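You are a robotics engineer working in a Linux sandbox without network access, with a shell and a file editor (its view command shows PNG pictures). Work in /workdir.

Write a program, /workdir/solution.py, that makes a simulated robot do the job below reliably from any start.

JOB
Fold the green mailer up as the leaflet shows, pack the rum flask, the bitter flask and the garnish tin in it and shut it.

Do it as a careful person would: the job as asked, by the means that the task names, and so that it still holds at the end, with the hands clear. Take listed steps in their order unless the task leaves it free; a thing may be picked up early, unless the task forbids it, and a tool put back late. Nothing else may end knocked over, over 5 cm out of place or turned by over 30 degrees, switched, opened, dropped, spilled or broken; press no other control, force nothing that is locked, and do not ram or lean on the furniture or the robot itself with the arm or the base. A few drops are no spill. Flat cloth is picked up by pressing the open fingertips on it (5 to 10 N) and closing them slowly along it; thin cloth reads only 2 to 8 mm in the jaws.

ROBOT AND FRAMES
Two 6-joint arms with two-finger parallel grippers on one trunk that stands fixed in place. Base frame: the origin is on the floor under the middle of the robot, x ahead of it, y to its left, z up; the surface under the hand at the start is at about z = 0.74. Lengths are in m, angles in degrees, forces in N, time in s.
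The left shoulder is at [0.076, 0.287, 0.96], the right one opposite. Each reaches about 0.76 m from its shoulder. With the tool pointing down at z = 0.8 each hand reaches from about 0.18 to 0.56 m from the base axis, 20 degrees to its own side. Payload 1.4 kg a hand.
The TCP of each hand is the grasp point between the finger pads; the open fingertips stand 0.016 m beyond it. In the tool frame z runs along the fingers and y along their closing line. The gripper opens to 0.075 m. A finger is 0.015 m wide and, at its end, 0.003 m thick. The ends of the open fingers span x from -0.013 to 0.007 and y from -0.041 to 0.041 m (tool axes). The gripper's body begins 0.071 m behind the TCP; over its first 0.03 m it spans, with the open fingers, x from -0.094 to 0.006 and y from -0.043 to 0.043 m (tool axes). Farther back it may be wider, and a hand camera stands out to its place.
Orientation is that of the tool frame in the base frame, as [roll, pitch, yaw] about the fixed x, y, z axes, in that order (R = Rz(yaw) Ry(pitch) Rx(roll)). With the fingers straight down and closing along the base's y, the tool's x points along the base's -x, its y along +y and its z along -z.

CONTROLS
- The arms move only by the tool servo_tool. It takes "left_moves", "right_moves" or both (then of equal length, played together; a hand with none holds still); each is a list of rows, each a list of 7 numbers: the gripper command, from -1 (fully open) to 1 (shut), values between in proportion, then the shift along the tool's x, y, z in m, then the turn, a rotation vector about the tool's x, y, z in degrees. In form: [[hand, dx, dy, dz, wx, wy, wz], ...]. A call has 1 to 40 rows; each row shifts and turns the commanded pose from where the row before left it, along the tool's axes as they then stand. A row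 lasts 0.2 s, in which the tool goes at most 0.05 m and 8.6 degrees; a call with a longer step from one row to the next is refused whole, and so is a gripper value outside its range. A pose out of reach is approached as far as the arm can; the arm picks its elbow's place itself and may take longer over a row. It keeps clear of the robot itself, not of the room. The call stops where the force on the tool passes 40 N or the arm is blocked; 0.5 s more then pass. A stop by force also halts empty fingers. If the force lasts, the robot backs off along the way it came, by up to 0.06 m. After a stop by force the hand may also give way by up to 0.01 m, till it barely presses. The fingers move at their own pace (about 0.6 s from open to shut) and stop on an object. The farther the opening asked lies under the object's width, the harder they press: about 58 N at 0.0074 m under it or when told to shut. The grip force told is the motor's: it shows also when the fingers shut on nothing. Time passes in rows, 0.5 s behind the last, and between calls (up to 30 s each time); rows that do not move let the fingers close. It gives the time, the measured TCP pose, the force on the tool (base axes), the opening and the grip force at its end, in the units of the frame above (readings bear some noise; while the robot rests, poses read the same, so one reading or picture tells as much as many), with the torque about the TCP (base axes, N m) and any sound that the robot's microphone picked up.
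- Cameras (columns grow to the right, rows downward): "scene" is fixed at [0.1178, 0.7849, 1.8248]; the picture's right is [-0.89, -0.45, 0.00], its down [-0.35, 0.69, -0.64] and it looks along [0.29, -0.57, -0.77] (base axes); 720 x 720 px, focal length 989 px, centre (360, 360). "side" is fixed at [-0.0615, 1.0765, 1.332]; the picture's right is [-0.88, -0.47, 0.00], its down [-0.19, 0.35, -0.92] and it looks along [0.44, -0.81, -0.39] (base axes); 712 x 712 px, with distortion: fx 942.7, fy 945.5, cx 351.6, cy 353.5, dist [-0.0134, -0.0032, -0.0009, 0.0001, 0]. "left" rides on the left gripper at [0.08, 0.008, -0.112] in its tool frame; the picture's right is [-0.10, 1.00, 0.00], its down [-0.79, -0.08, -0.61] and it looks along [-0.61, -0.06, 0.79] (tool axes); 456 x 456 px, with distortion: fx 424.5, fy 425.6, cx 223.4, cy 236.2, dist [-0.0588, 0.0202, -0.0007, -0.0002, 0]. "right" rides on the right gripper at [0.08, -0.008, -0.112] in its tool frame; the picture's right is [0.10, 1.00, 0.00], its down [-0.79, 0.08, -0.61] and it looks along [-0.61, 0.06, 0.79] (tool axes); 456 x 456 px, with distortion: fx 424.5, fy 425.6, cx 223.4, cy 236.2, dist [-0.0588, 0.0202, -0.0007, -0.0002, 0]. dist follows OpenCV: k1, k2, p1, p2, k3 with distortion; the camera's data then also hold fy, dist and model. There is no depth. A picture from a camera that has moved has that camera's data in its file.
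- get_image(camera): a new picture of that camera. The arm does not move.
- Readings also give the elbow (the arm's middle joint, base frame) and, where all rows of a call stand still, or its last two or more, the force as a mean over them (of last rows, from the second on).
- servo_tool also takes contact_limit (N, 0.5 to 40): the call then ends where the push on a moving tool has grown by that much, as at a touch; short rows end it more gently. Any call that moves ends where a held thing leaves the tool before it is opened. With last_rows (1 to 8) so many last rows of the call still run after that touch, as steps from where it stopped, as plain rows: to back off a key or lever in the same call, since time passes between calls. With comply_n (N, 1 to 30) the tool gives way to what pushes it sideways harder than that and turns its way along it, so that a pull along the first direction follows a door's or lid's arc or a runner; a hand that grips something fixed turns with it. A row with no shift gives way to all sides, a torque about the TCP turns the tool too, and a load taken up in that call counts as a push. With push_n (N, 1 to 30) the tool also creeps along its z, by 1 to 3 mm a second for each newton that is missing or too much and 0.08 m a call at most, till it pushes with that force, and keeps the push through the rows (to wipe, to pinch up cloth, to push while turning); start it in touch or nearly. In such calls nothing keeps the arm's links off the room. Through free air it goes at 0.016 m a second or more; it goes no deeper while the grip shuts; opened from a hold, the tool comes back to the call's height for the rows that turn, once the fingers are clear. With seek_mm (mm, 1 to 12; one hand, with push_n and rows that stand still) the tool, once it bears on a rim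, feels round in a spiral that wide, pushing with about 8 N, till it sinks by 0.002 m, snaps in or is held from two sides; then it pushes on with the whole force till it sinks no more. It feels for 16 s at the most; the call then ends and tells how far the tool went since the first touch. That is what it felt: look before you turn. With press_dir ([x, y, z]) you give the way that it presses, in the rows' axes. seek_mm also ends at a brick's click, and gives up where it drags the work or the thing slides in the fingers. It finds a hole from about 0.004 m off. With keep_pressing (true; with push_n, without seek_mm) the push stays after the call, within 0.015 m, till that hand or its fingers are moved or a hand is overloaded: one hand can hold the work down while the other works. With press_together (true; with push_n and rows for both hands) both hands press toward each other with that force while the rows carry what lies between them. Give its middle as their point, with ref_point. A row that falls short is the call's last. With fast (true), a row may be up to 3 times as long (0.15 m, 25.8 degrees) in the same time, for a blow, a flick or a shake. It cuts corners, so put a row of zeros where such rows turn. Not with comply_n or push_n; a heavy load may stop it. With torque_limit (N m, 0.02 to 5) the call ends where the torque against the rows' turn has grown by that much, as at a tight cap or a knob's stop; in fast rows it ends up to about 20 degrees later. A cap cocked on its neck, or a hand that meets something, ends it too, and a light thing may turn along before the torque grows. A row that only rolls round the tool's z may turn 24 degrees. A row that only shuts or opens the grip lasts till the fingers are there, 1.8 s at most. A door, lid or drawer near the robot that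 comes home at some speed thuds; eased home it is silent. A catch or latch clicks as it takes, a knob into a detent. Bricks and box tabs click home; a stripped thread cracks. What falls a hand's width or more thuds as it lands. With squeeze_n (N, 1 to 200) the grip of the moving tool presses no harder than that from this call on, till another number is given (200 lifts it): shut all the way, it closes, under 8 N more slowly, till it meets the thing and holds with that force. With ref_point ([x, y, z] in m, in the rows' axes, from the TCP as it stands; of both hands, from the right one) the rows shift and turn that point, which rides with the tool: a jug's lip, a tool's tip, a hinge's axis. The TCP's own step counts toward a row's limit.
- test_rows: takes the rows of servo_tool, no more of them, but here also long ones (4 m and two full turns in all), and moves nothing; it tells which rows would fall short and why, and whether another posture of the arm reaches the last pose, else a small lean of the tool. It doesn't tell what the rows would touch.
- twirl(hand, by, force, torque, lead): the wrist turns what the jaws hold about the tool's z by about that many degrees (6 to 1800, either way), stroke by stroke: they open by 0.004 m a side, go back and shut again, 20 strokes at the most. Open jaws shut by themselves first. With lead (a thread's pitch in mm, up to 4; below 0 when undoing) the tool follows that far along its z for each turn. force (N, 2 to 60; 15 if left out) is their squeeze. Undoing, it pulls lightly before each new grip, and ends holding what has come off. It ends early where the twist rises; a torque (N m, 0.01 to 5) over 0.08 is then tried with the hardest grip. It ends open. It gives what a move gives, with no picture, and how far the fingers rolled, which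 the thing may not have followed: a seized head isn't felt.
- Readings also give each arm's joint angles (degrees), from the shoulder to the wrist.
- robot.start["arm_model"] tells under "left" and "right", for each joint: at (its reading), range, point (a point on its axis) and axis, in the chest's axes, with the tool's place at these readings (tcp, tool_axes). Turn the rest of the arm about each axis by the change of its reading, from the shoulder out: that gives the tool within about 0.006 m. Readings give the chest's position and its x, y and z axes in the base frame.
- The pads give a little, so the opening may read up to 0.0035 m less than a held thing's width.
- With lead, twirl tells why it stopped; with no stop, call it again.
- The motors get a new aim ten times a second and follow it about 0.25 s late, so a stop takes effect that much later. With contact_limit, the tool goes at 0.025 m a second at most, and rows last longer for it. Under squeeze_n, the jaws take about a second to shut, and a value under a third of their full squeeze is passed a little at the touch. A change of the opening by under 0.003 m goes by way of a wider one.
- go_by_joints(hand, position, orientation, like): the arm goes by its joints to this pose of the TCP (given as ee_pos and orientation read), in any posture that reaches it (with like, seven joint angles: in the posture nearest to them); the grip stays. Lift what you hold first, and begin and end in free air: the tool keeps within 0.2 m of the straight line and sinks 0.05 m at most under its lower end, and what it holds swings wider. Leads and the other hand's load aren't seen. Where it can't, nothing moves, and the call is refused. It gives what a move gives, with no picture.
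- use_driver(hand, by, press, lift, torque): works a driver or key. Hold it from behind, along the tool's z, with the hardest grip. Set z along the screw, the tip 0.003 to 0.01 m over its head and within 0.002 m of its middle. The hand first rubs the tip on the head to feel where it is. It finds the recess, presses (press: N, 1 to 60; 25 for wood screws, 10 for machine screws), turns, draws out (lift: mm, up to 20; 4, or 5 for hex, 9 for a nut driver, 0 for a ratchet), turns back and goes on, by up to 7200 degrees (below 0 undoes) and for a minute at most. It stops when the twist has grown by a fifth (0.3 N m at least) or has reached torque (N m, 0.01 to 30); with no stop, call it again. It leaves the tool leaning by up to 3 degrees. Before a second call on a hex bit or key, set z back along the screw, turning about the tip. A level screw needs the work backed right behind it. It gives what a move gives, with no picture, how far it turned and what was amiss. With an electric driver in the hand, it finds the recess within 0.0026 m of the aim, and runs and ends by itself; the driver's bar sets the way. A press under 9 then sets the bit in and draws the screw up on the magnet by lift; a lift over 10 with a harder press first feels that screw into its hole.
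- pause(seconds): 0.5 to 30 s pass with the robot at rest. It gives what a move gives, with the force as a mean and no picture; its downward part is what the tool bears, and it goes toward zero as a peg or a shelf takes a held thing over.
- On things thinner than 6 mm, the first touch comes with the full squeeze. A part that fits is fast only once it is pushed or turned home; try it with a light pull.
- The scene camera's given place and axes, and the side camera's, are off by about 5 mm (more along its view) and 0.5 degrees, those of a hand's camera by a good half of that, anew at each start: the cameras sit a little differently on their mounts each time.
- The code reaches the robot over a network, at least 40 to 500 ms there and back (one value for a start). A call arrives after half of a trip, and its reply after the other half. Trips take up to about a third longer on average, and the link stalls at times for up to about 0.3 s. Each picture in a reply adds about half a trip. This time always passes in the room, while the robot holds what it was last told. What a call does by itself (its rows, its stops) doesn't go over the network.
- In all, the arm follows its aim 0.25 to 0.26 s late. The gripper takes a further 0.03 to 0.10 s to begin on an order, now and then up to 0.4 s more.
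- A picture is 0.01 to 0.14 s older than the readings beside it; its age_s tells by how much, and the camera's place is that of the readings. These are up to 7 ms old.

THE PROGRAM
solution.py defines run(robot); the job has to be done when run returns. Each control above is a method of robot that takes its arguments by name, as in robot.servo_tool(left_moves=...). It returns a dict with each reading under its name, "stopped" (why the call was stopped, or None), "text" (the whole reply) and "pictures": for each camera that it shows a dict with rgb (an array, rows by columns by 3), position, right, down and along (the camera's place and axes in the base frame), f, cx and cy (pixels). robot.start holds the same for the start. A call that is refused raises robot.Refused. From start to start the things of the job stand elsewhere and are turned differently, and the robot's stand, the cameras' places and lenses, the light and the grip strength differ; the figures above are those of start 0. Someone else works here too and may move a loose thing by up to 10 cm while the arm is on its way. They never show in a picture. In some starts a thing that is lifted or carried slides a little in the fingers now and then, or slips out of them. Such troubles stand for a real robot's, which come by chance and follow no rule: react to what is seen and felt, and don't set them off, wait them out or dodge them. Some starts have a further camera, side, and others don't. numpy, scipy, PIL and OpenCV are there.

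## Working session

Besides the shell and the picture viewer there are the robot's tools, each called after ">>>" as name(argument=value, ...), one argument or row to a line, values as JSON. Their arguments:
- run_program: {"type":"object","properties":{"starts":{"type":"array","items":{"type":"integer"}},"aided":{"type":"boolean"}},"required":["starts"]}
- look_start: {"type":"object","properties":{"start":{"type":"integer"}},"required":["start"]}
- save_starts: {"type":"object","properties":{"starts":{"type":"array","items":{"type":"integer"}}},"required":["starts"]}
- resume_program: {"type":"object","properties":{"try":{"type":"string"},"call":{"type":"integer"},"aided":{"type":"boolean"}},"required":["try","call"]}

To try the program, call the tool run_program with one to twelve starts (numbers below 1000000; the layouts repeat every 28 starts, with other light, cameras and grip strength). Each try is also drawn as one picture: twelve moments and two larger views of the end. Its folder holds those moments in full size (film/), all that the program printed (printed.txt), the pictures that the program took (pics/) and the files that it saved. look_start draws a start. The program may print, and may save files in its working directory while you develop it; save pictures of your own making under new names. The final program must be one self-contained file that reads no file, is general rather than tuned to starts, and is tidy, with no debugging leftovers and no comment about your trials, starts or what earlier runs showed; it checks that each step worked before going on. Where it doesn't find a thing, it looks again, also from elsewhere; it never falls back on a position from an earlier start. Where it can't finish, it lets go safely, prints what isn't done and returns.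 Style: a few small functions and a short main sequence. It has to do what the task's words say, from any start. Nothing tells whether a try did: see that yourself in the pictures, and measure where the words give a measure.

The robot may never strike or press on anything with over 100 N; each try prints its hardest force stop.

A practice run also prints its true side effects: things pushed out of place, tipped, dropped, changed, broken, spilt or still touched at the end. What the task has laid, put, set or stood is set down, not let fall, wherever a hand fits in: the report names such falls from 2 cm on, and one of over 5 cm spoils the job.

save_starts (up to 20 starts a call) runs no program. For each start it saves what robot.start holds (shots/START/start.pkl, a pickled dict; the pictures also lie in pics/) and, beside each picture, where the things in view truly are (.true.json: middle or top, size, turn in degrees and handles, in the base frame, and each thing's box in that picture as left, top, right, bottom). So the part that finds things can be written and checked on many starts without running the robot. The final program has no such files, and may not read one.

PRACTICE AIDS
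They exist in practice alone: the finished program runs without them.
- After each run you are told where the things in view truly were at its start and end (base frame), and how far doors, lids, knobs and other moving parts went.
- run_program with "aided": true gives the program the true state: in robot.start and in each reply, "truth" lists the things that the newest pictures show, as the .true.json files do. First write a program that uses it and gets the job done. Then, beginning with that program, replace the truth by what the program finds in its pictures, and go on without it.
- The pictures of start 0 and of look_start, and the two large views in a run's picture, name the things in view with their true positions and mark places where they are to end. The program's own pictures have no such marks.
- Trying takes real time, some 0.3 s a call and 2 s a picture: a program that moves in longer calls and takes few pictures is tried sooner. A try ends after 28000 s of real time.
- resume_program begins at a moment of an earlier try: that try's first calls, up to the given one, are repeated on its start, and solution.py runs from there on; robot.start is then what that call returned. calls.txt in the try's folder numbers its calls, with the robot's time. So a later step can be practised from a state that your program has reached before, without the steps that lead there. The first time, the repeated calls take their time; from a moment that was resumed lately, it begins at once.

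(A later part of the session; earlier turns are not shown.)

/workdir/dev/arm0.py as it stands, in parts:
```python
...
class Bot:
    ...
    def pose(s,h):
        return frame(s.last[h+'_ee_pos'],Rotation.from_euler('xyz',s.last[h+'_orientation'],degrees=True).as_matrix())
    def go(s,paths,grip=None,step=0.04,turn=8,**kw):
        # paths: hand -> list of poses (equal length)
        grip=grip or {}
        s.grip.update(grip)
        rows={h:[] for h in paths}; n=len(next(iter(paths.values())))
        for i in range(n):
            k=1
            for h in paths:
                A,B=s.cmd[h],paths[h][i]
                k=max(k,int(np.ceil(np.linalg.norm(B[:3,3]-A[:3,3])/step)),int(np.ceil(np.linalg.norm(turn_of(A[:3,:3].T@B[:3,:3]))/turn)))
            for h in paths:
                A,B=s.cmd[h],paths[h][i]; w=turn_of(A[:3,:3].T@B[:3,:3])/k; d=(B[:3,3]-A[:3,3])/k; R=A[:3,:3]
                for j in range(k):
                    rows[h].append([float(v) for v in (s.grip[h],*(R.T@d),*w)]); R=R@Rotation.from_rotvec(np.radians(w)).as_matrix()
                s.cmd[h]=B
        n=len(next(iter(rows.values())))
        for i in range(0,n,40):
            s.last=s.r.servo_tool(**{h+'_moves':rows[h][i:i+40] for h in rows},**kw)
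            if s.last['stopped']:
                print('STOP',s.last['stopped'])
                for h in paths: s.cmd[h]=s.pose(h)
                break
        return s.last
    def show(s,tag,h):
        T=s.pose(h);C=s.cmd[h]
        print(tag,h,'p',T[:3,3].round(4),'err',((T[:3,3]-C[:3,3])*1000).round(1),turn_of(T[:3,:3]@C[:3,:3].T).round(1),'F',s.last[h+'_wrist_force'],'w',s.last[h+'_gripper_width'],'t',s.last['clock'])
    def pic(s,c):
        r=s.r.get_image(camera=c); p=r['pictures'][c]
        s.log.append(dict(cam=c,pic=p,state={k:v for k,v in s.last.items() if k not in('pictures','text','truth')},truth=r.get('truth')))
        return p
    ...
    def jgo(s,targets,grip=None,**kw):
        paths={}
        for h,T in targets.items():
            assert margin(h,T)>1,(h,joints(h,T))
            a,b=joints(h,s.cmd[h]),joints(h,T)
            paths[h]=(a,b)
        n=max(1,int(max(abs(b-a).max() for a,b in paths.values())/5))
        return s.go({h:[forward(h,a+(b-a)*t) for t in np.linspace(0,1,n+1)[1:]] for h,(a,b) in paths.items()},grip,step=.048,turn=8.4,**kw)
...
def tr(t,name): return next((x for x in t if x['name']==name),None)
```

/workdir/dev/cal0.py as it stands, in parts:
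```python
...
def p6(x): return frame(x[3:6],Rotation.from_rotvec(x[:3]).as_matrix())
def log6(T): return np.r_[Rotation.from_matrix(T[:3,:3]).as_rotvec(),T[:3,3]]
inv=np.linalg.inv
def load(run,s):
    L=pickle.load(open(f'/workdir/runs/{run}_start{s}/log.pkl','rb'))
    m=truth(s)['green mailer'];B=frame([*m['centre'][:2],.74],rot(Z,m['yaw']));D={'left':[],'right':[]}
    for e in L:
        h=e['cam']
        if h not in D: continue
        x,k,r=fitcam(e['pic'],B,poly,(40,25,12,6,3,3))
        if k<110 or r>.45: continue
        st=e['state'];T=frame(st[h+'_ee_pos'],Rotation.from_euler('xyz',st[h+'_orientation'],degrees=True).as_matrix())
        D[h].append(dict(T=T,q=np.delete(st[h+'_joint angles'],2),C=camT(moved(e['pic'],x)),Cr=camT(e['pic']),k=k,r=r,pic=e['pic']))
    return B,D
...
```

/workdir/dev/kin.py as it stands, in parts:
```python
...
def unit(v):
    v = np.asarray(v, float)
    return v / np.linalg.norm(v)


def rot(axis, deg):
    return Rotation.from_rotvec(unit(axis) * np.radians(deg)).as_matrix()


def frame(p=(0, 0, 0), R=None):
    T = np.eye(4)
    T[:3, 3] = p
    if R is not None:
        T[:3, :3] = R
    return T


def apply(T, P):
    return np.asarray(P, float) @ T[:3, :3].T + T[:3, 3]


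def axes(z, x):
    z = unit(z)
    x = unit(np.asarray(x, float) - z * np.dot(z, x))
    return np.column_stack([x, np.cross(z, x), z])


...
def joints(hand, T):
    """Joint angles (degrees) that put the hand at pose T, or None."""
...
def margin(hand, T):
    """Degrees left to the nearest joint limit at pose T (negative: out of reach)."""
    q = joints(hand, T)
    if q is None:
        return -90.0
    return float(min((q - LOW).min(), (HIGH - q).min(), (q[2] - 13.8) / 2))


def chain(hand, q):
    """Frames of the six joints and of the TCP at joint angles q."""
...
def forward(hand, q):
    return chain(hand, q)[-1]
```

View /tmp/m.png

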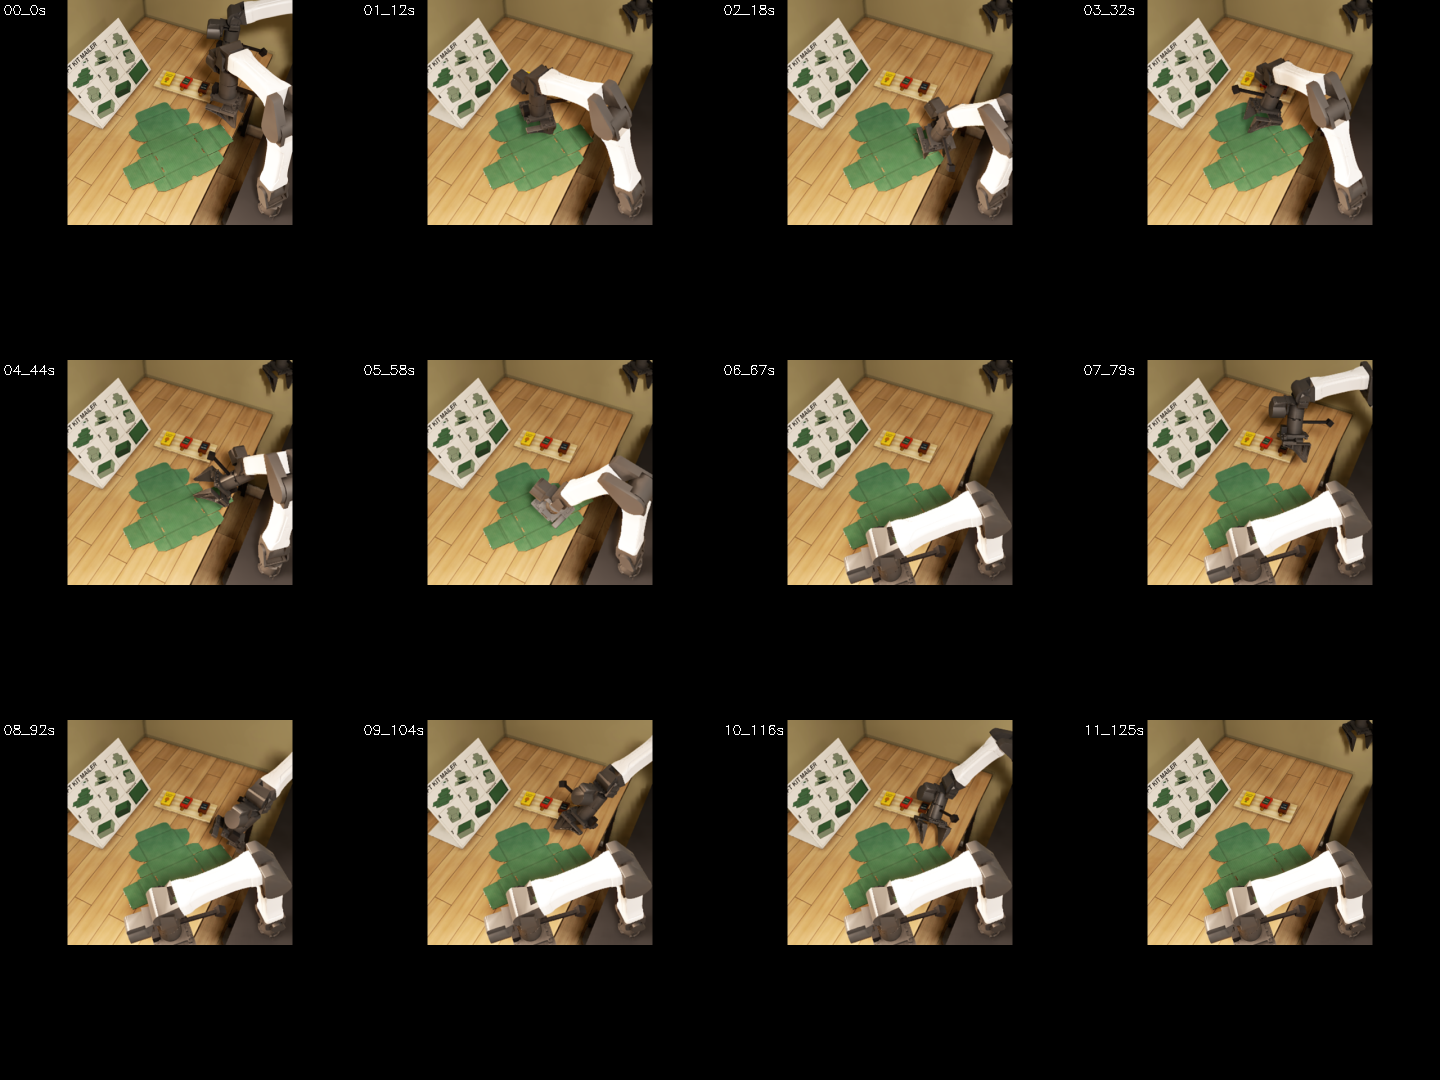

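```bash
cd /workdir/dev; cat > cal1.py <<'E'
from cal0 import *
out=pickle.load(open('/tmp/cal.pkl','rb'))
def grav(h,q):
    F=chain(h,q);s=SIDE[h];ax=[-s*Z,Y,Y,Y,s*X,s*Z]
    com=[(1,[0,0,.132],1.4),(2,[.125,0,.05],1.0),(3,[.02,0,-.06],.45),(4,[0,0,0],.4),(5,[0,0,-.07],.7)]
    t=np.zeros(6)
    for i in range(6):
        for j,c,m in com:
            if j>=i: t[i]+=np.cross(apply(F[j],c)-F[i][:3,3],[0,0,-9.81*m])@(F[i][:3,:3]@ax[i])
    return t
for model in ('off','off+grav','off+grav+sign','off+grav+gain','off+base'):
  print(model)
  for s,(B,D) in out.items():
    for h in D:
        ds=D[h];M0=inv(ds[0]['T'])@ds[0]['Cr'];qs=[joints(h,d['T']) for d in ds];gs=[grav(h,q) for q in qs]
        def res(x,show=False):
            r=[]
            for d,q,g in zip(ds,qs,gs):
                qq=q+x[:6]
                if 'grav' in model: qq=qq+x[15:21]*g
                if 'sign' in model: qq=qq+x[21:27]*np.tanh(g/.05)
                if 'gain' in model: qq=qq+x[21:27]*(q-np.mean(qs,0))/60
                T=forward(h,qq)@M0@p6(x[6:12])
                if 'base' in model: T=p6(x[21:27]/100)@T
                W=frame([x[12],x[13],0])@frame(B[:3,3])@frame(R=rot(Z,x[14]))@frame(-B[:3,3])
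                C=W@d['C'];e=log6(inv(C)@T);k=[0,0,.3]
                ep=apply(T,k)-apply(C,k)
                r.append(np.r_[np.degrees(e[:3])/.2,ep*1000])
            if show: return np.array(r)
            return np.r_[np.ravel(r),x[:6]/5,x[6:9]/.03,x[9:12]/.005,x[12:14]/.0005,x[14]/.3,x[15:27]/2]
        o=least_squares(res,np.zeros(27),loss='soft_l1');r=res(o.x,1);x=o.x
        np.set_printoptions(precision=2)
        print(' ',s,h,'rms deg',(r[:,:3].std(0)*.2),'mm',r[:,3:].std(0),'off',x[:6],'mnt',np.degrees(x[6:9]),x[9:12]*1000,'g',x[15:21],x[21:27] if model.count('+')>1 or 'base' in model else '')
E
python3 cal1.py
```

```text
off
  26 left rms deg [0.26 0.31 0.15] mm [1.02 1.   1.55] off [ 0.38  0.37 -0.29  0.16  1.23 -0.99] mnt [-0.09  0.13 -0.12] [ 1.21  4.65 -1.08] g [0. 0. 0. 0. 0. 0.] 
  26 right rms deg [0.28 0.34 0.18] mm [1.13 0.8  1.2 ] off [-0.63  1.1  -1.71  2.22 -0.14 -0.96] mnt [ 0.09 -0.04 -0.41] [ 0.7  -4.21  7.24] g [0. 0. 0. 0. 0. 0.] 
  0 left rms deg [0.34 0.39 0.25] mm [2.88 2.49 4.16] off [-0.72  0.67 -0.24  4.89 -0.19 -0.47] mnt [-0.19 -0.33  0.45] [-2.05 -1.51  4.57] g [0. 0. 0. 0. 0. 0.] 
  0 right rms deg [0.36 0.24 0.2 ] mm [1.46 0.93 1.22] off [ 0.51 -0.27  0.94 -2.93 -0.25 -0.5 ] mnt [ 0.05 -0.33 -0.03] [-0.98  2.25  0.2 ] g [0. 0. 0. 0. 0. 0.] 
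off+grav
  26 left rms deg [0.26 0.28 0.14] mm [1.08 0.97 1.38] off [ 0.37  0.08  0.69 -0.03  1.22 -1.01] mnt [-0.15  0.11 -0.12] [ 1.2   4.65 -0.81] g [ 0.    0.03 -0.17  0.48 -0.47  0.  ] 
  26 right rms deg [0.3  0.31 0.19] mm [0.73 0.96 1.24] off [-0.6   1.09 -2.65  1.95 -0.13 -0.9 ] mnt [ 0.1  -0.07 -0.42] [ 0.69 -3.84  6.87] g [ 0.   -0.    0.2   0.32 -0.2   0.  ] 
  0 left rms deg [0.38 0.36 0.27] mm [3.02 2.44 3.82] off [-0.92  2.    0.69  5.3  -0.26 -0.34] mnt [-0.26 -0.28  0.48] [-2.11 -2.42  6.29] g [-0.   -0.09 -0.4   0.42 -1.4   0.  ] 
  0 right rms deg [0.33 0.2  0.2 ] mm [1.39 0.91 1.3 ] off [ 0.36 -1.87  0.05 -2.88 -0.38 -0.54] mnt [ 0.19 -0.35 -0.07] [-0.95  2.23  1.36] g [ 0.    0.09  0.3  -0.28  1.53  0.  ] 
off+grav+sign
  26 left rms deg [0.27 0.26 0.14] mm [1.12 0.86 1.39] off [ 0.38  0.08  0.6  -0.31  1.23 -0.97] mnt [-0.15  0.1  -0.13] [ 1.18  4.6  -0.78] g [-0.    0.03 -0.17  0.4  -0.43  0.  ] [-0.    0.01  0.09  0.33 -0.    0.  ]
  26 right rms deg [0.29 0.3  0.18] mm [0.73 0.98 1.25] off [-0.58  0.91 -1.83  1.71 -0.11 -0.86] mnt [ 0.07 -0.08 -0.41] [ 0.65 -3.87  6.96] g [ 0.   -0.    0.11  0.21 -0.68  0.  ] [ 0.    0.14 -0.28  0.29  0.11  0.  ]
  0 left rms deg [0.39 0.36 0.28] mm [2.71 2.19 3.84] off [-0.9   1.98  0.88  5.24 -0.23 -0.12] mnt [-0.26 -0.36  0.43] [-2.27 -2.56  5.71] g [ 0.   -0.11 -0.48 -0.51 -1.1   0.  ] [-0.    0.3   0.14  0.37 -0.06  0.  ]
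  0 right rms deg [0.32 0.16 0.19] mm [1.3  0.74 1.33] off [ 0.37 -1.62  0.32 -2.55 -0.33 -0.54] mnt [ 0.21 -0.34 -0.04] [-1.01  2.14  1.62] g [ 0.    0.09  0.24 -0.18 -0.16  0.  ] [ 0.   -0.25  0.05 -0.36  0.33  0.  ]
off+grav+gain
  26 left rms deg [0.24 0.29 0.13] mm [1.19 0.76 1.24] off [ 0.39  0.39  0.25  0.36  1.25 -0.88] mnt [-0.16  0.11 -0.11] [1.09 4.09 0.2 ] g [ 0.   -0.01 -0.14  0.27 -0.2  -0.  ] [ 0.14  0.9   0.71  0.42  0.12 -0.04]
  26 right rms deg [0.27 0.3  0.18] mm [0.58 1.   1.31] off [-0.55  0.75 -4.12  1.71 -0.19 -0.91] mnt [ 0.09 -0.06 -0.38] [ 0.58 -3.05  5.56] g [0.   0.05 0.48 0.35 0.64 0.  ] [-0.24  0.16  0.62  0.97  0.4  -0.09]
  0 left rms deg [0.39 0.35 0.3 ] mm [2.91 2.37 3.75] off [-1.03  1.5  -0.46  5.69 -0.08 -0.36] mnt [-0.29 -0.28  0.45] [-2.01 -2.89  7.09] g [ 0.    0.05 -0.33 -0.01  0.41  0.  ] [-0.2  -1.07  0.24 -0.39  0.86  0.04]
  0 right rms deg [0.3  0.17 0.17] mm [0.95 0.72 1.34] off [ 0.35 -3.43  2.91 -3.24 -0.33 -0.46] mnt [ 0.28 -0.41 -0.  ] [-1.27  0.83  4.53] g [-0.    0.15 -0.08  0.56  1.24  0.  ] [ 0.88 -0.7  -0.46  0.04  0.07 -0.11]
off+base
  26 left rms deg [0.2  0.24 0.12] mm [0.7  1.11 0.79] off [ 0.58  0.83 -0.89  0.82  0.76 -0.72] mnt [-0.2   0.09 -0.26] [ 1.43  4.83 -2.27] g [ 0. -0. -0. -0. -0. -0.] [ 0.43 -1.47 -0.38  1.53  0.75 -0.67]
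  26 right rms deg [0.25 0.32 0.16] mm [0.68 0.62 0.99] off [-0.99  0.79 -0.63  1.78 -0.58 -0.69] mnt [ 0.1  -0.   -0.34] [ 0.73 -2.38  4.47] g [-0. -0.  0. -0.  0. -0.] [-0.52 -1.12  0.19  1.11 -0.13 -0.51]
  0 left rms deg [0.24 0.34 0.22] mm [1.63 2.78 3.38] off [ 0.5   0.86  0.43  4.61 -0.87  0.11] mnt [-0.3  -0.25  0.25] [-1.45 -0.72  1.79] g [-0. -0. -0. -0.  0.  0.] [ 1.14 -1.49 -0.49  3.51  1.98 -0.55]
  0 right rms deg [0.35 0.2  0.24] mm [0.95 0.77 1.21] off [-0.64 -0.13 -0.34 -2.14 -0.5  -0.31] mnt [ 0.11 -0.35  0.14] [-1.55  1.95  1.87] g [-0. -0. -0.  0. -0. -0.] [-0.8  -0.29 -0.4  -1.19 -0.41 -0.46]
```

```bash
cd /workdir; python3 -c "
import cv2,numpy as np
g=lambda f,x,y,w,h,k:cv2.resize((255*(cv2.imread('runs/004_start26/pics/'+f)[y:y+h,x:x+w]/255)**.5).astype(np.uint8),None,fx=k,fy=k,interpolation=cv2.INTER_CUBIC)
a=np.hstack([g('005_right.png',90,190,240,240,2.5),g('011_right.png',110,190,240,240,2.5)])
b=np.hstack([g('006_side.png',340,130,200,200,3),g('014_side.png',370,130,200,200,3)])
cv2.imwrite('/tmp/m.png',np.vstack([a,b]))"
```

```text
(no output)
```

View /tmp/m.png

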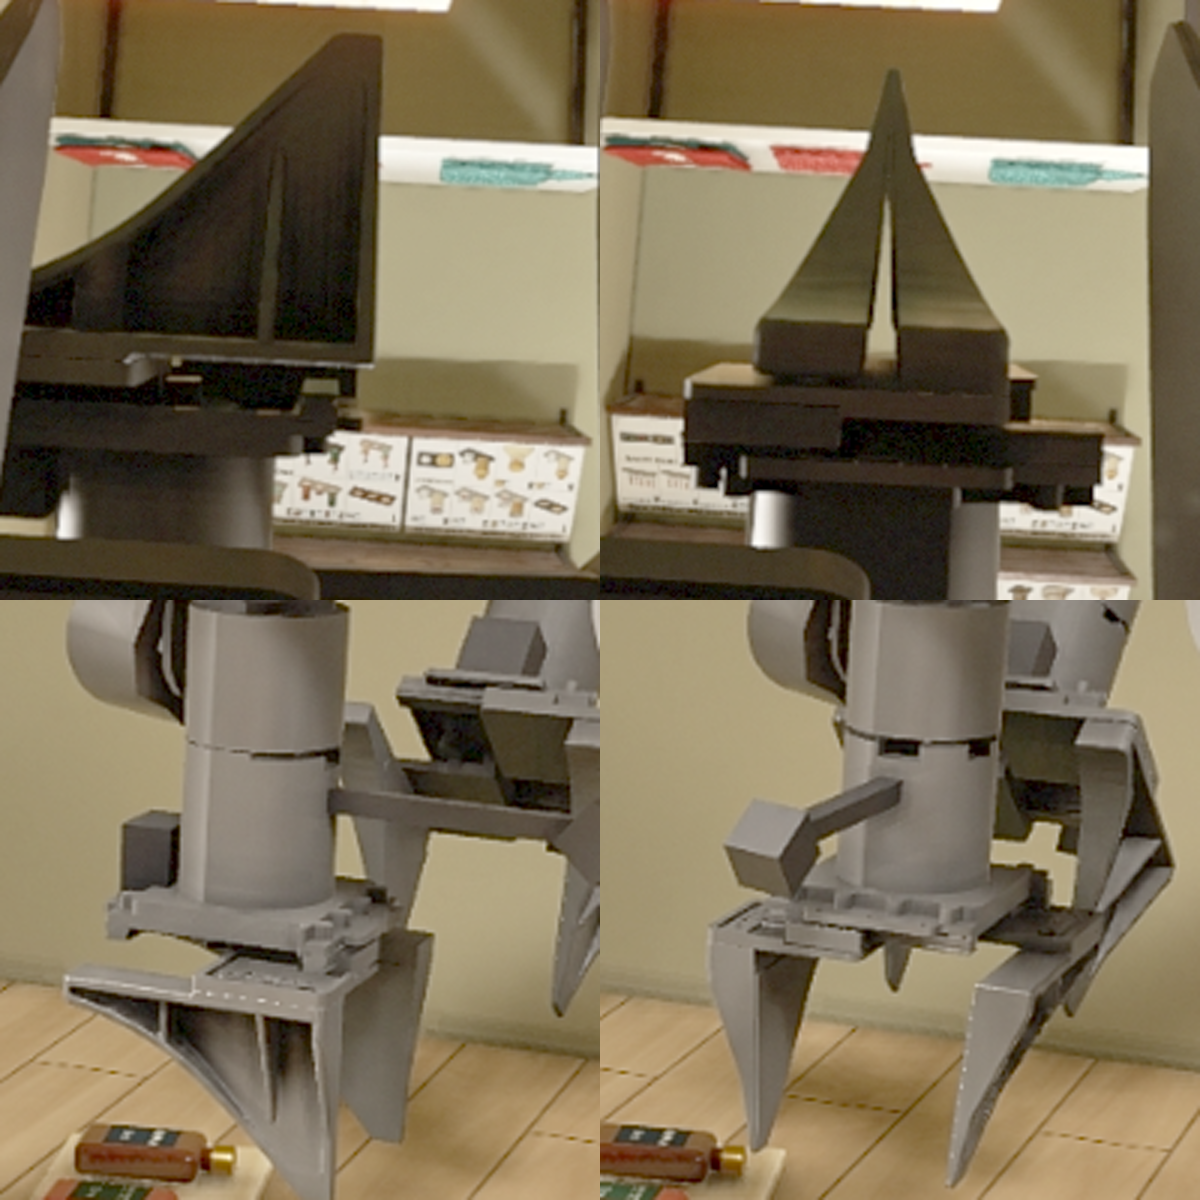

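```bash
cd /workdir; cat > dev/arm1.py <<'E'
from arm0 import *
OFF26={'left':np.array([0.38,0.37,-0.29,0.16,1.23,-0.99]),'right':np.array([-0.63,1.1,-1.71,2.22,-0.14,-0.96])}
TIP=np.array([0.002,0,0.016])
class Cal(Bot):
    def __init__(s,robot,off=OFF26):
        s.off=off; s.dz={'left':0,'right':0}; Bot.__init__(s,robot); s.update()
    def update(s):
        m=tr(s.last['truth'],'green mailer')
        if m: s.B=frame([*m['centre'][:2],.74],rot(Z,m['yaw']))
    def tocmd(s,h,T):
        T=frame([0,0,s.dz[h]])@T; q=joints(h,T); assert q is not None and margin(h,T)>1,(h,q,T)
        return forward(h,q-s.off[h])
    def true(s,h,T=None):
        return frame([0,0,-s.dz[h]])@forward(h,joints(h,s.pose(h) if T is None else T)+s.off[h])
    def P(s,p,z,x):
        "tip at p (mm, box frame), tool z and x in box frame"
        R=axes(z,x); return s.B@frame(np.array(p)/1000-R@TIP,R)
    def mv(s,paths,grip=None,**kw):
        r=s.go({h:[s.tocmd(h,T) for T in paths[h]] for h in paths},grip,**kw)
        if 'short' in r['text']: print('SHORT',[l for l in r['text'].split('\n') if 'short' in l])
        return r
    def jmv(s,t,grip=None): return s.jgo({h:s.tocmd(h,T) for h,T in t.items()},grip)
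    def tip(s,h): return apply(np.linalg.inv(s.B)@s.true(h),TIP)*1000
    def rep(s,tag,h,*names):
        t=s.last['truth']; m=tr(t,'green mailer'); F=s.B[:3,:3].T@s.last[h+'_wrist_force']
        a={n:(tr(t,'green mailer '+n) or {}).get('now') for n in names}
        d=(apply(np.linalg.inv(s.B),m['centre'])*1000).round(0) if m else None
        print(tag,h[0],'tip',s.tip(h).round(1),'F',F.round(0),a,'box',d,m and m['yaw'],m and m['tilt'],'t',s.last['clock'])
    def touch(s,h,p,z,x,lim=4):
        s.mv({h:[s.P([p[0],p[1],p[2]+12],z,x)]})
        want=s.tocmd(h,s.P([p[0],p[1],p[2]-15],z,x)); s.go({h:[want]},step=.003,contact_limit=lim)
        e=s.tip(h)[2]-p[2]; print('touch',h,round(e,1)); s.dz[h]+=e/1000
def lean(deg,heading): return np.array([np.sin(np.radians(deg))*np.cos(np.radians(heading)),np.sin(np.radians(deg))*np.sin(np.radians(heading)),-np.cos(np.radians(deg))])
E
sed -i "s/print('STOP',s.last\['stopped'\])/print('STOP',s.last['stopped'][:90]) if 'as much as was asked' not in s.last['stopped'] else 0/" dev/arm0.py
cat > solution.py <<'E'
import sys; sys.path[:0]=['/workdir/dev']
from arm1 import *
def run(robot):
    b=Cal(robot)
    zr,xr=lean(25,170),[0,-1,0]
    zl,xl=unit([.35,.6,-1]),[-1,0,0]
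    b.jmv({'right':b.P([75,30,80],zr,xr),'left':b.P([-50,-130,80],zl,xl)},{'left':1,'right':1})
    b.touch('right',[75,30,2.8],zr,xr); b.mv({'right':[b.P([75,30,-1],zr,xr)]}); b.rep('hold','right')
    zl=unit([0,.6,-1])
    b.touch('left',[-50,-130,0],zl,xl); b.pic('side'); b.rep('down','left','front wall')
    b.mv({'left':[b.P([-50,-128,1],zl,xl)]}); b.rep('down','left','front wall')
    arc=lambda a,r,x=-50:[x,-56.5-r*np.cos(np.radians(a)),1+r*np.sin(np.radians(a))]
    for r in (66,63,60,58):
        b.mv({'left':[b.P(arc(0,r),zl,xl)]},step=.003); b.rep('in','left','front wall')
    for a in (5,10,20,30):
        b.mv({'left':[b.P(arc(a,58),zl,xl)]},step=.003); b.rep('up','left','front wall')
    b.pic('side');b.pic('left')
    for top in (45,90,120,150):
        b.mv({'left':[b.P(arc(a,45),zl,xl) for a in range(20,top+1,5)]},step=.01); b.rep('fold','left','front wall')
        if top>80: b.pic('side')
        b.mv({'left':[b.P(arc(a,45),zl,xl) for a in range(top,4,-10)]},step=.01); b.rep('rel','left','front wall')
        b.last=robot.pause(seconds=5); b.rep('wait','left','front wall')
    b.last=robot.pause(seconds=20); b.rep('wait','left','front wall')
    b.pic('side')
E
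```

```text
(no output)
```

>>> run_program(
  starts=[26],
  aided=true,
)

```text
start 26: the program ran to its end; ended at 94 s after 35 calls; force stops 0; side effects: none; picture: runs/006_start26/film.png
truly, at the start (base frame, m): green mailer middle [0.434, 0.072, 0.741], turned -97.0 degrees; rum flask middle [0.603, -0.36, 0.76], turned 101.0 degrees; green mailer inside top [0.437, 0.071, 0.743], turned -97.0 degrees; bitter flask middle [0.585, -0.27, 0.76], turned 97.0 degrees; garnish tin middle [0.567, -0.18, 0.759], turned 104.0 degrees; green mailer front wall middle [0.346, 0.082, 0.741], turned to 0.0 degrees (shut 90.0, open 0.0); green mailer right front ear middle [0.334, -0.038, 0.741], turned to -0.0 degrees (shut 90.0, open 0.0); green mailer left front ear middle [0.361, 0.201, 0.741], turned to -0.0 degrees (shut 90.0, open 0.0); green mailer right outer wall middle [0.419, -0.058, 0.741], turned to -0.0 degrees (shut 90.0, open 0.0); green mailer right wall top middle [0.415, -0.092, 0.741], turned to 0.0 degrees (shut 90.0, open 0.0); green mailer right inner wall middle [0.411, -0.126, 0.741], turned to 0.0 degrees (shut 90.0, open 0.0); green mailer left outer wall middle [0.448, 0.201, 0.741], turned to -0.0 degrees (shut 90.0, open 0.0); green mailer back wall middle [0.521, 0.062, 0.741], turned to -0.0 degrees (shut 90.0, open 0.0); green mailer right back ear middle [0.506, -0.057, 0.741], turned to 0.0 degrees (shut 90.0, open 0.0); green mailer left wall top middle [0.452, 0.235, 0.741], turned to 0.0 degrees (shut 90.0, open 0.0); green mailer left inner wall middle [0.456, 0.269, 0.741], turned to 0.0 degrees (shut 90.0, open 0.0)
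truly, at the end (base frame, m): green mailer middle [0.44, 0.071, 0.742], turned -97.0 degrees; rum flask middle [0.603, -0.36, 0.76], turned 101.0 degrees; green mailer inside top [0.444, 0.07, 0.743], turned -97.0 degrees; bitter flask middle [0.585, -0.27, 0.76], turned 97.0 degrees; garnish tin middle [0.567, -0.18, 0.759], turned 104.0 degrees; green mailer right outer wall middle [0.423, -0.058, 0.742], turned to 0.0 degrees (shut 90.0, open 0.0); green mailer front wall middle [0.353, 0.082, 0.742], turned to -0.0 degrees (shut 90.0, open 0.0); green mailer right back ear middle [0.51, -0.059, 0.742], turned to 0.0 degrees (shut 90.0, open 0.0); green mailer left front ear middle [0.369, 0.201, 0.742], turned to 0.0 degrees (shut 90.0, open 0.0); green mailer right wall top middle [0.419, -0.093, 0.742], turned to -0.0 degrees (shut 90.0, open 0.0); green mailer back wall middle [0.527, 0.059, 0.742], turned to 0.0 degrees (shut 90.0, open 0.0); green mailer right front ear middle [0.339, -0.037, 0.742], turned to 0.0 degrees (shut 90.0, open 0.0); green mailer right inner wall middle [0.414, -0.127, 0.742], turned to -0.0 degrees (shut 90.0, open 0.0); green mailer left outer wall middle [0.456, 0.2, 0.742], turned to 0.0 degrees (shut 90.0, open 0.0); green mailer right lid wing middle [0.599, -0.061, 0.742], turned to 0.0 degrees (shut 90.0, open 0.0); green mailer left wall top middle [0.461, 0.234, 0.742], turned to -0.0 degrees (shut 90.0, open 0.0)
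truly, parts that move: green mailer front wall turns from 90 (shut) to 0 (open) degrees: 0 at the start, 0 to 0 on the way, -0 at the end; green mailer right front ear turns from 90 (shut) to 0 (open) degrees: -0 at the start, -0 to -0 on the way, 0 at the end; green mailer left front ear turns from 90 (shut) to 0 (open) degrees: -0 at the start, -0 to -0 on the way, 0 at the end; green mailer right outer wall turns from 90 (shut) to 0 (open) degrees: -0 at the start, -0 to -0 on the way, 0 at the end; green mailer right wall top turns from 90 (shut) to 0 (open) degrees: 0 at the start, 0 to 0 on the way, -0 at the end; green mailer right inner wall turns from 90 (shut) to 0 (open) degrees: 0 at the start, 0 to 0 on the way, -0 at the end; green mailer left outer wall turns from 90 (shut) to 0 (open) degrees: -0 at the start, -0 to -0 on the way, 0 at the end; green mailer back wall turns from 90 (shut) to 0 (open) degrees: -0 at the start, -0 to -0 on the way, 0 at the end
touch right 10.7
hold r tip [74.8 30.8  1.1] F [ 1. -3. -0.] {} box [ 0. -0.  1.] -97.0 0 t 7.8
touch left 1.6
down l tip [ -50.4 -130.6   -0. ] F [ 1.  0. -1.] {'front wall': 0.0} box [ 0. -0.  1.] -97.0 0 t 10.8
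down l tip [ -50.1 -127.7    0.7] F [-0. -2.  1.] {'front wall': 0.0} box [ 0. -0.  1.] -97.0 0 t 12.0
in l tip [ -49.3 -122.5    1.4] F [-1. -2.  2.] {'front wall': 0.0} box [ 0. -0.  1.] -97.0 0 t 13.1
in l tip [ -50.2 -119.6    0.7] F [-1. -1.  1.] {'front wall': -0.0} box [-0.  2.  1.] -97.0 0 t 14.1
in l tip [ -50.6 -117.     0.5] F [-1. -4.  3.] {'front wall': -0.0} box [1. 3. 2.] -97.0 0 t 15.2
in l tip [ -50.7 -113.7    0.7] F [-1. -3.  3.] {'front wall': -0.0} box [0. 6. 2.] -97.0 0 t 16.1
up l tip [ -50.5 -113.7    5.5] F [-0. -1. -2.] {'front wall': -0.0} box [0. 6. 2.] -97.0 0 t 17.2
up l tip [ -50.3 -113.    10.1] F [ 3.  2. -4.] {'front wall': -0.0} box [0. 6. 2.] -97.0 0 t 18.3
up l tip [ -50.1 -110.4   19.2] F [ 1. -1. -2.] {'front wall': -0.0} box [0. 6. 2.] -97.0 0 t 19.8
up l tip [ -50.4 -106.7   28.4] F [ 0. -1. -1.] {'front wall': -0.0} box [0. 6. 2.] -97.0 0 t 21.2
fold l tip [-50.  -87.7  31.1] F [-1. -1. -2.] {'front wall': -0.0} box [0. 6. 2.] -97.0 0 t 23.8
rel l tip [ -49.6 -101.3    4.3] F [-1.  1.  1.] {'front wall': -0.0} box [0. 6. 2.] -97.0 0 t 25.5
wait l tip [ -49.7 -101.4    4.1] F [-1.  0.  1.] {'front wall': -0.0} box [0. 6. 2.] -97.0 0 t 31.2
fold l tip [-49.7 -55.5  45.9] F [-1. -2.  2.] {'front wall': -0.0} box [0. 6. 2.] -97.0 0 t 35.1
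rel l tip [ -48.9 -101.2    8.6] F [ 0. -0.  1.] {'front wall': -0.0} box [0. 6. 2.] -97.0 0 t 37.8
wait l tip [ -49.  -101.4    8.5] F [-0. -1.  1.] {'front wall': -0.0} box [0. 6. 2.] -97.0 0 t 43.5
fold l tip [-49.5 -34.1  39.4] F [-1. -2.  1.] {'front wall': -0.0} box [0. 6. 2.] -97.0 0 t 48.4
rel l tip [ -48.8 -101.     8.3] F [-3. -2.  3.] {'front wall': -0.0} box [0. 6. 2.] -97.0 0 t 51.8
wait l tip [ -48.6 -101.1    8.3] F [-1. -0.  1.] {'front wall': -0.0} box [0. 6. 2.] -97.0 0 t 57.5
fold l tip [-50.3 -18.2  23.1] F [-1. -2.  1.] {'front wall': -0.0} box [0. 6. 2.] -97.0 0 t 63.5
rel l tip [ -49.1 -101.5    8.1] F [-1. -0.  1.] {'front wall': -0.0} box [0. 6. 2.] -97.0 0 t 67.5
wait l tip [ -49.2 -101.6    8. ] F [-1. -0.  2.] {'front wall': -0.0} box [0. 6. 2.] -97.0 0 t 73.2
wait l tip [ -49.3 -101.8    7.8] F [0. 1. 1.] {'front wall': -0.0} box [0. 6. 2.] -97.0 0 t 93.8
```

```bash
cd /workdir; python3 - <<'E'
s=open('dev/arm1.py').read()
a=s.index("    def touch");b=s.index("def lean")
s=s[:a]+'''    def touch(s,h,p,z,x):
        s.mv({h:[s.P([p[0],p[1],p[2]+8],z,x)]})
        for d in range(0,-24,-4):
            s.mv({h:[s.P([p[0],p[1],p[2]+d],z,x)]},step=.004)
            lag=(s.pose(h)-s.cmd[h])[2,3]*1000
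            if lag>2.5: break
        e=s.tip(h)[2]+.25*lag-p[2]; print('touch',h,round(e,1),'lag',round(lag,1),s.last[h+'_wrist_force']); s.dz[h]+=e/1000
'''+s[b:]
open('dev/arm1.py','w').write(s)
s=open('solution.py').read()
s=s.replace("b.P([75,30,-1],zr,xr)","b.P([75,30,-4],zr,xr)").replace("(66,63,60,58)","(64,61,58)").replace("    b.last=robot.pause(seconds=20); b.rep('wait','left','front wall')\n","")
open('solution.py','w').write(s)
E
```

```text
(no output)
```

>>> run_program(
  starts=[26],
  aided=true,
)

```text
start 26: the program ran to its end; ended at 74 s after 35 calls; force stops 0; side effects: gift box is still touched; picture: runs/007_start26/film.png
truly, at the start (base frame, m): green mailer middle [0.434, 0.072, 0.741], turned -97.0 degrees; rum flask middle [0.603, -0.36, 0.76], turned 101.0 degrees; green mailer inside top [0.437, 0.071, 0.743], turned -97.0 degrees; bitter flask middle [0.585, -0.27, 0.76], turned 97.0 degrees; garnish tin middle [0.567, -0.18, 0.759], turned 104.0 degrees; green mailer front wall middle [0.346, 0.082, 0.741], turned to 0.0 degrees (shut 90.0, open 0.0); green mailer right front ear middle [0.334, -0.038, 0.741], turned to -0.0 degrees (shut 90.0, open 0.0); green mailer left front ear middle [0.361, 0.201, 0.741], turned to -0.0 degrees (shut 90.0, open 0.0); green mailer right outer wall middle [0.419, -0.058, 0.741], turned to -0.0 degrees (shut 90.0, open 0.0); green mailer right wall top middle [0.415, -0.092, 0.741], turned to 0.0 degrees (shut 90.0, open 0.0); green mailer right inner wall middle [0.411, -0.126, 0.741], turned to 0.0 degrees (shut 90.0, open 0.0); green mailer left outer wall middle [0.448, 0.201, 0.741], turned to -0.0 degrees (shut 90.0, open 0.0); green mailer back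 wall middle [0.521, 0.062, 0.741], turned to -0.0 degrees (shut 90.0, open 0.0); green mailer right back ear middle [0.506, -0.057, 0.741], turned to 0.0 degrees (shut 90.0, open 0.0); green mailer left wall top middle [0.452, 0.235, 0.741], turned to 0.0 degrees (shut 90.0, open 0.0); green mailer left inner wall middle [0.456, 0.269, 0.741], turned to 0.0 degrees (shut 90.0, open 0.0)
truly, at the end (base frame, m): green mailer middle [0.436, 0.073, 0.741], turned -97.0 degrees; rum flask middle [0.603, -0.36, 0.76], turned 101.0 degrees; green mailer inside top [0.44, 0.072, 0.743], turned -97.0 degrees; bitter flask middle [0.585, -0.27, 0.76], turned 97.0 degrees; garnish tin middle [0.567, -0.18, 0.759], turned 104.0 degrees; green mailer front wall middle [0.349, 0.084, 0.742], turned to 0.0 degrees (shut 90.0, open 0.0); green mailer right outer wall middle [0.419, -0.056, 0.741], turned to 0.0 degrees (shut 90.0, open 0.0); green mailer right back ear middle [0.506, -0.057, 0.742], turned to 0.0 degrees (shut 90.0, open 0.0); green mailer left front ear middle [0.365, 0.203, 0.742], turned to 0.0 degrees (shut 90.0, open 0.0); green mailer right wall top middle [0.415, -0.091, 0.742], turned to -0.0 degrees (shut 90.0, open 0.0); green mailer back wall middle [0.523, 0.061, 0.741], turned to 0.0 degrees (shut 90.0, open 0.0); green mailer right inner wall middle [0.41, -0.125, 0.742], turned to -0.0 degrees (shut 90.0, open 0.0); green mailer right front ear middle [0.334, -0.035, 0.742], turned to 0.0 degrees (shut 90.0, open 0.0); green mailer left outer wall middle [0.452, 0.202, 0.742], turned to -0.0 degrees (shut 90.0, open 0.0); green mailer right lid wing middle [0.595, -0.059, 0.742], turned to 0.0 degrees (shut 90.0, open 0.0); green mailer left wall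 top middle [0.457, 0.236, 0.742], turned to 0.0 degrees (shut 90.0, open 0.0)
truly, parts that move: green mailer front wall turns from 90 (shut) to 0 (open) degrees: 0 at the start, 0 to 0 on the way, 0 at the end; green mailer right front ear turns from 90 (shut) to 0 (open) degrees: -0 at the start, -0 to -0 on the way, 0 at the end; green mailer left front ear turns from 90 (shut) to 0 (open) degrees: -0 at the start, -0 to -0 on the way, 0 at the end; green mailer right outer wall turns from 90 (shut) to 0 (open) degrees: -0 at the start, -0 to -0 on the way, 0 at the end; green mailer right wall top turns from 90 (shut) to 0 (open) degrees: 0 at the start, 0 to 0 on the way, -0 at the end; green mailer right inner wall turns from 90 (shut) to 0 (open) degrees: 0 at the start, 0 to 0 on the way, -0 at the end; green mailer left outer wall turns from 90 (shut) to 0 (open) degrees: -0 at the start, -0 to -0 on the way, -0 at the end; green mailer back wall turns from 90 (shut) to 0 (open) degrees: -0 at the start, -0 to -0 on the way, 0 at the end
touch right 0.8 lag 3.8 [-2.7, -2.2, 5.5]
hold r tip [73.6 27.9  1.5] F [ 1. -1.  7.] {} box [ 0. -0.  1.] -97.0 0 t 8.6
touch left 1.1 lag 3.9 [-10.2, -0.6, 19.2]
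down l tip [ -50.1 -130.3   -1. ] F [  2. -10.  19.] {'front wall': 0.0} box [ 0. -0.  1.] -97.0 0 t 11.8
down l tip [ -50.8 -128.8    0.5] F [ 0. -1. -1.] {'front wall': 0.0} box [ 0. -0.  1.] -97.0 0 t 12.9
in l tip [ -50.  -120.9    1.4] F [-1. -4.  5.] {'front wall': -0.0} box [ 0. -0.  1.] -97.0 0 t 14.2
in l tip [ -50.9 -119.7    1.2] F [ 0. -9. 11.] {'front wall': -0.0} box [ 0. -0.  1.] -97.0 0 t 15.3
in l tip [ -52.4 -117.5    1.4] F [ 0. -7.  8.] {'front wall': -0.0} box [-0.  1.  1.] -97.0 0 t 16.3
up l tip [ -50.4 -114.8    5.5] F [ 0.  1. -2.] {'front wall': -0.0} box [-0.  1.  1.] -97.0 0 t 17.4
up l tip [ -50.4 -113.1   10.4] F [ 1. -0. -1.] {'front wall': 0.0} box [-0.  1.  1.] -97.0 0 t 18.5
up l tip [ -50.4 -111.8   20.5] F [ 1. -0. -2.] {'front wall': 0.0} box [-0.  1.  1.] -97.0 0 t 19.9
up l tip [ -49.7 -106.3   29.5] F [ 0.  0. -2.] {'front wall': 0.0} box [-0.  1.  1.] -97.0 0 t 21.4
fold l tip [-49.8 -87.4  32.7] F [ 0. -0. -2.] {'front wall': 0.0} box [-0.  1.  1.] -97.0 0 t 24.1
rel l tip [ -49.5 -101.5    5.3] F [-1. -2.  2.] {'front wall': 0.0} box [-0.  1.  1.] -97.0 0 t 25.8
wait l tip [ -49.5 -101.8    5. ] F [-1. -1.  1.] {'front wall': 0.0} box [-0.  2.  1.] -97.0 0 t 31.4
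fold l tip [-49.3 -56.3  47.1] F [-2. -2.  1.] {'front wall': 0.0} box [-0.  2.  1.] -97.0 0 t 35.5
rel l tip [ -48.9 -100.2    9.4] F [-0. -1.  2.] {'front wall': 0.0} box [-0.  2.  1.] -97.0 0 t 38.2
wait l tip [ -49.  -100.4    9.3] F [-1. -0.  1.] {'front wall': 0.0} box [-0.  2.  1.] -97.0 0 t 43.9
fold l tip [-50.1 -34.2  40.8] F [-2. -1.  1.] {'front wall': 0.0} box [-0.  2.  1.] -97.0 0 t 48.8
rel l tip [ -49.3 -100.8    9.4] F [0. 0. 2.] {'front wall': 0.0} box [-0.  2.  1.] -97.0 0 t 52.1
wait l tip [ -49.3 -100.9    9.3] F [-0.  0.  1.] {'front wall': 0.0} box [-1.  2.  1.] -97.0 0 t 57.8
fold l tip [-50.5 -17.8  24.6] F [-1. -2.  1.] {'front wall': 0.0} box [-1.  2.  1.] -97.0 0 t 63.9
rel l tip [ -49.  -101.2    8.9] F [-0.  0.  3.] {'front wall': 0.0} box [-1.  2.  1.] -97.0 0 t 67.9
wait l tip [ -49.1 -101.4    8.8] F [-1.  0.  2.] {'front wall': 0.0} box [-1.  2.  1.] -97.0 0 t 73.5
```

```bash
cd /workdir; python3 - <<'E'
s=open('dev/arm1.py').read()
s=s.replace("def P(s,p,z,x):","def P(s,p,z,x,tip=TIP):").replace("np.array(p)/1000-R@TIP","np.array(p)/1000-R@tip")
s=s.replace("def tip(s,h): return apply(np.linalg.inv(s.B)@s.true(h),TIP)*1000","def tip(s,h): return apply(np.linalg.inv(s.B)@s.true(h),s.tp[h])*1000")
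s=s.replace("s.off=off;","s.off=off; s.tp={'left':TIP,'right':TIP};")
s=s.replace("p[2]+8],z,x)","p[2]+8],z,x,s.tp[h])").replace("p[2]+d],z,x)","p[2]+d],z,x,s.tp[h])")
open('dev/arm1.py','w').write(s)
E
cat > solution.py <<'E'
import sys; sys.path[:0]=['/workdir/dev']
from arm1 import *
def run(robot):
    b=Cal(robot)
    zr,xr=lean(25,170),[0,-1,0]
    zl,xl=unit([0,.3,-1]),[-1,0,0]
    b.jmv({'right':b.P([75,30,80],zr,xr),'left':b.P([-50,-130,80],zl,xl)},{'left':1,'right':1})
    b.touch('right',[75,30,2.8],zr,xr); b.mv({'right':[b.P([75,30,-7],zr,xr)]}); b.rep('hold','right')
    arc=lambda a,r,x=-40:[x,-56.5-r*np.cos(np.radians(a)),r*np.sin(np.radians(a))]
    for g,tilt in ((1,0),(1,12),(-1,8),(-1,25),(-1,50)):
        zl=lean(tilt,90); R=axes(zl,xl); sg=-np.sign(R[1,1])
        tip=np.array([.002,sg*.0375,.016]) if g<0 else TIP+[0,-sg*.002,0]
        b.tp['left']=tip; P=lambda p:b.P(p,zl,xl,tip); b.update()
        print('==',g,tilt)
        b.mv({'left':[P([-40,-128,30])]},{'left':g})
        b.touch('left',[-40,-128,0],zl,xl)
        b.mv({'left':[P(arc(0,70)),P(arc(0,58))]},step=.003); b.rep('in','left','front wall'); b.pic('left')
        for a in (3,8,20):
            b.mv({'left':[P(arc(a,58))]},step=.002); b.rep('up','left','front wall')
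        b.mv({'left':[P(arc(15,80))]}); b.rep('out','left','front wall')
E
```

```text
(no output)
```

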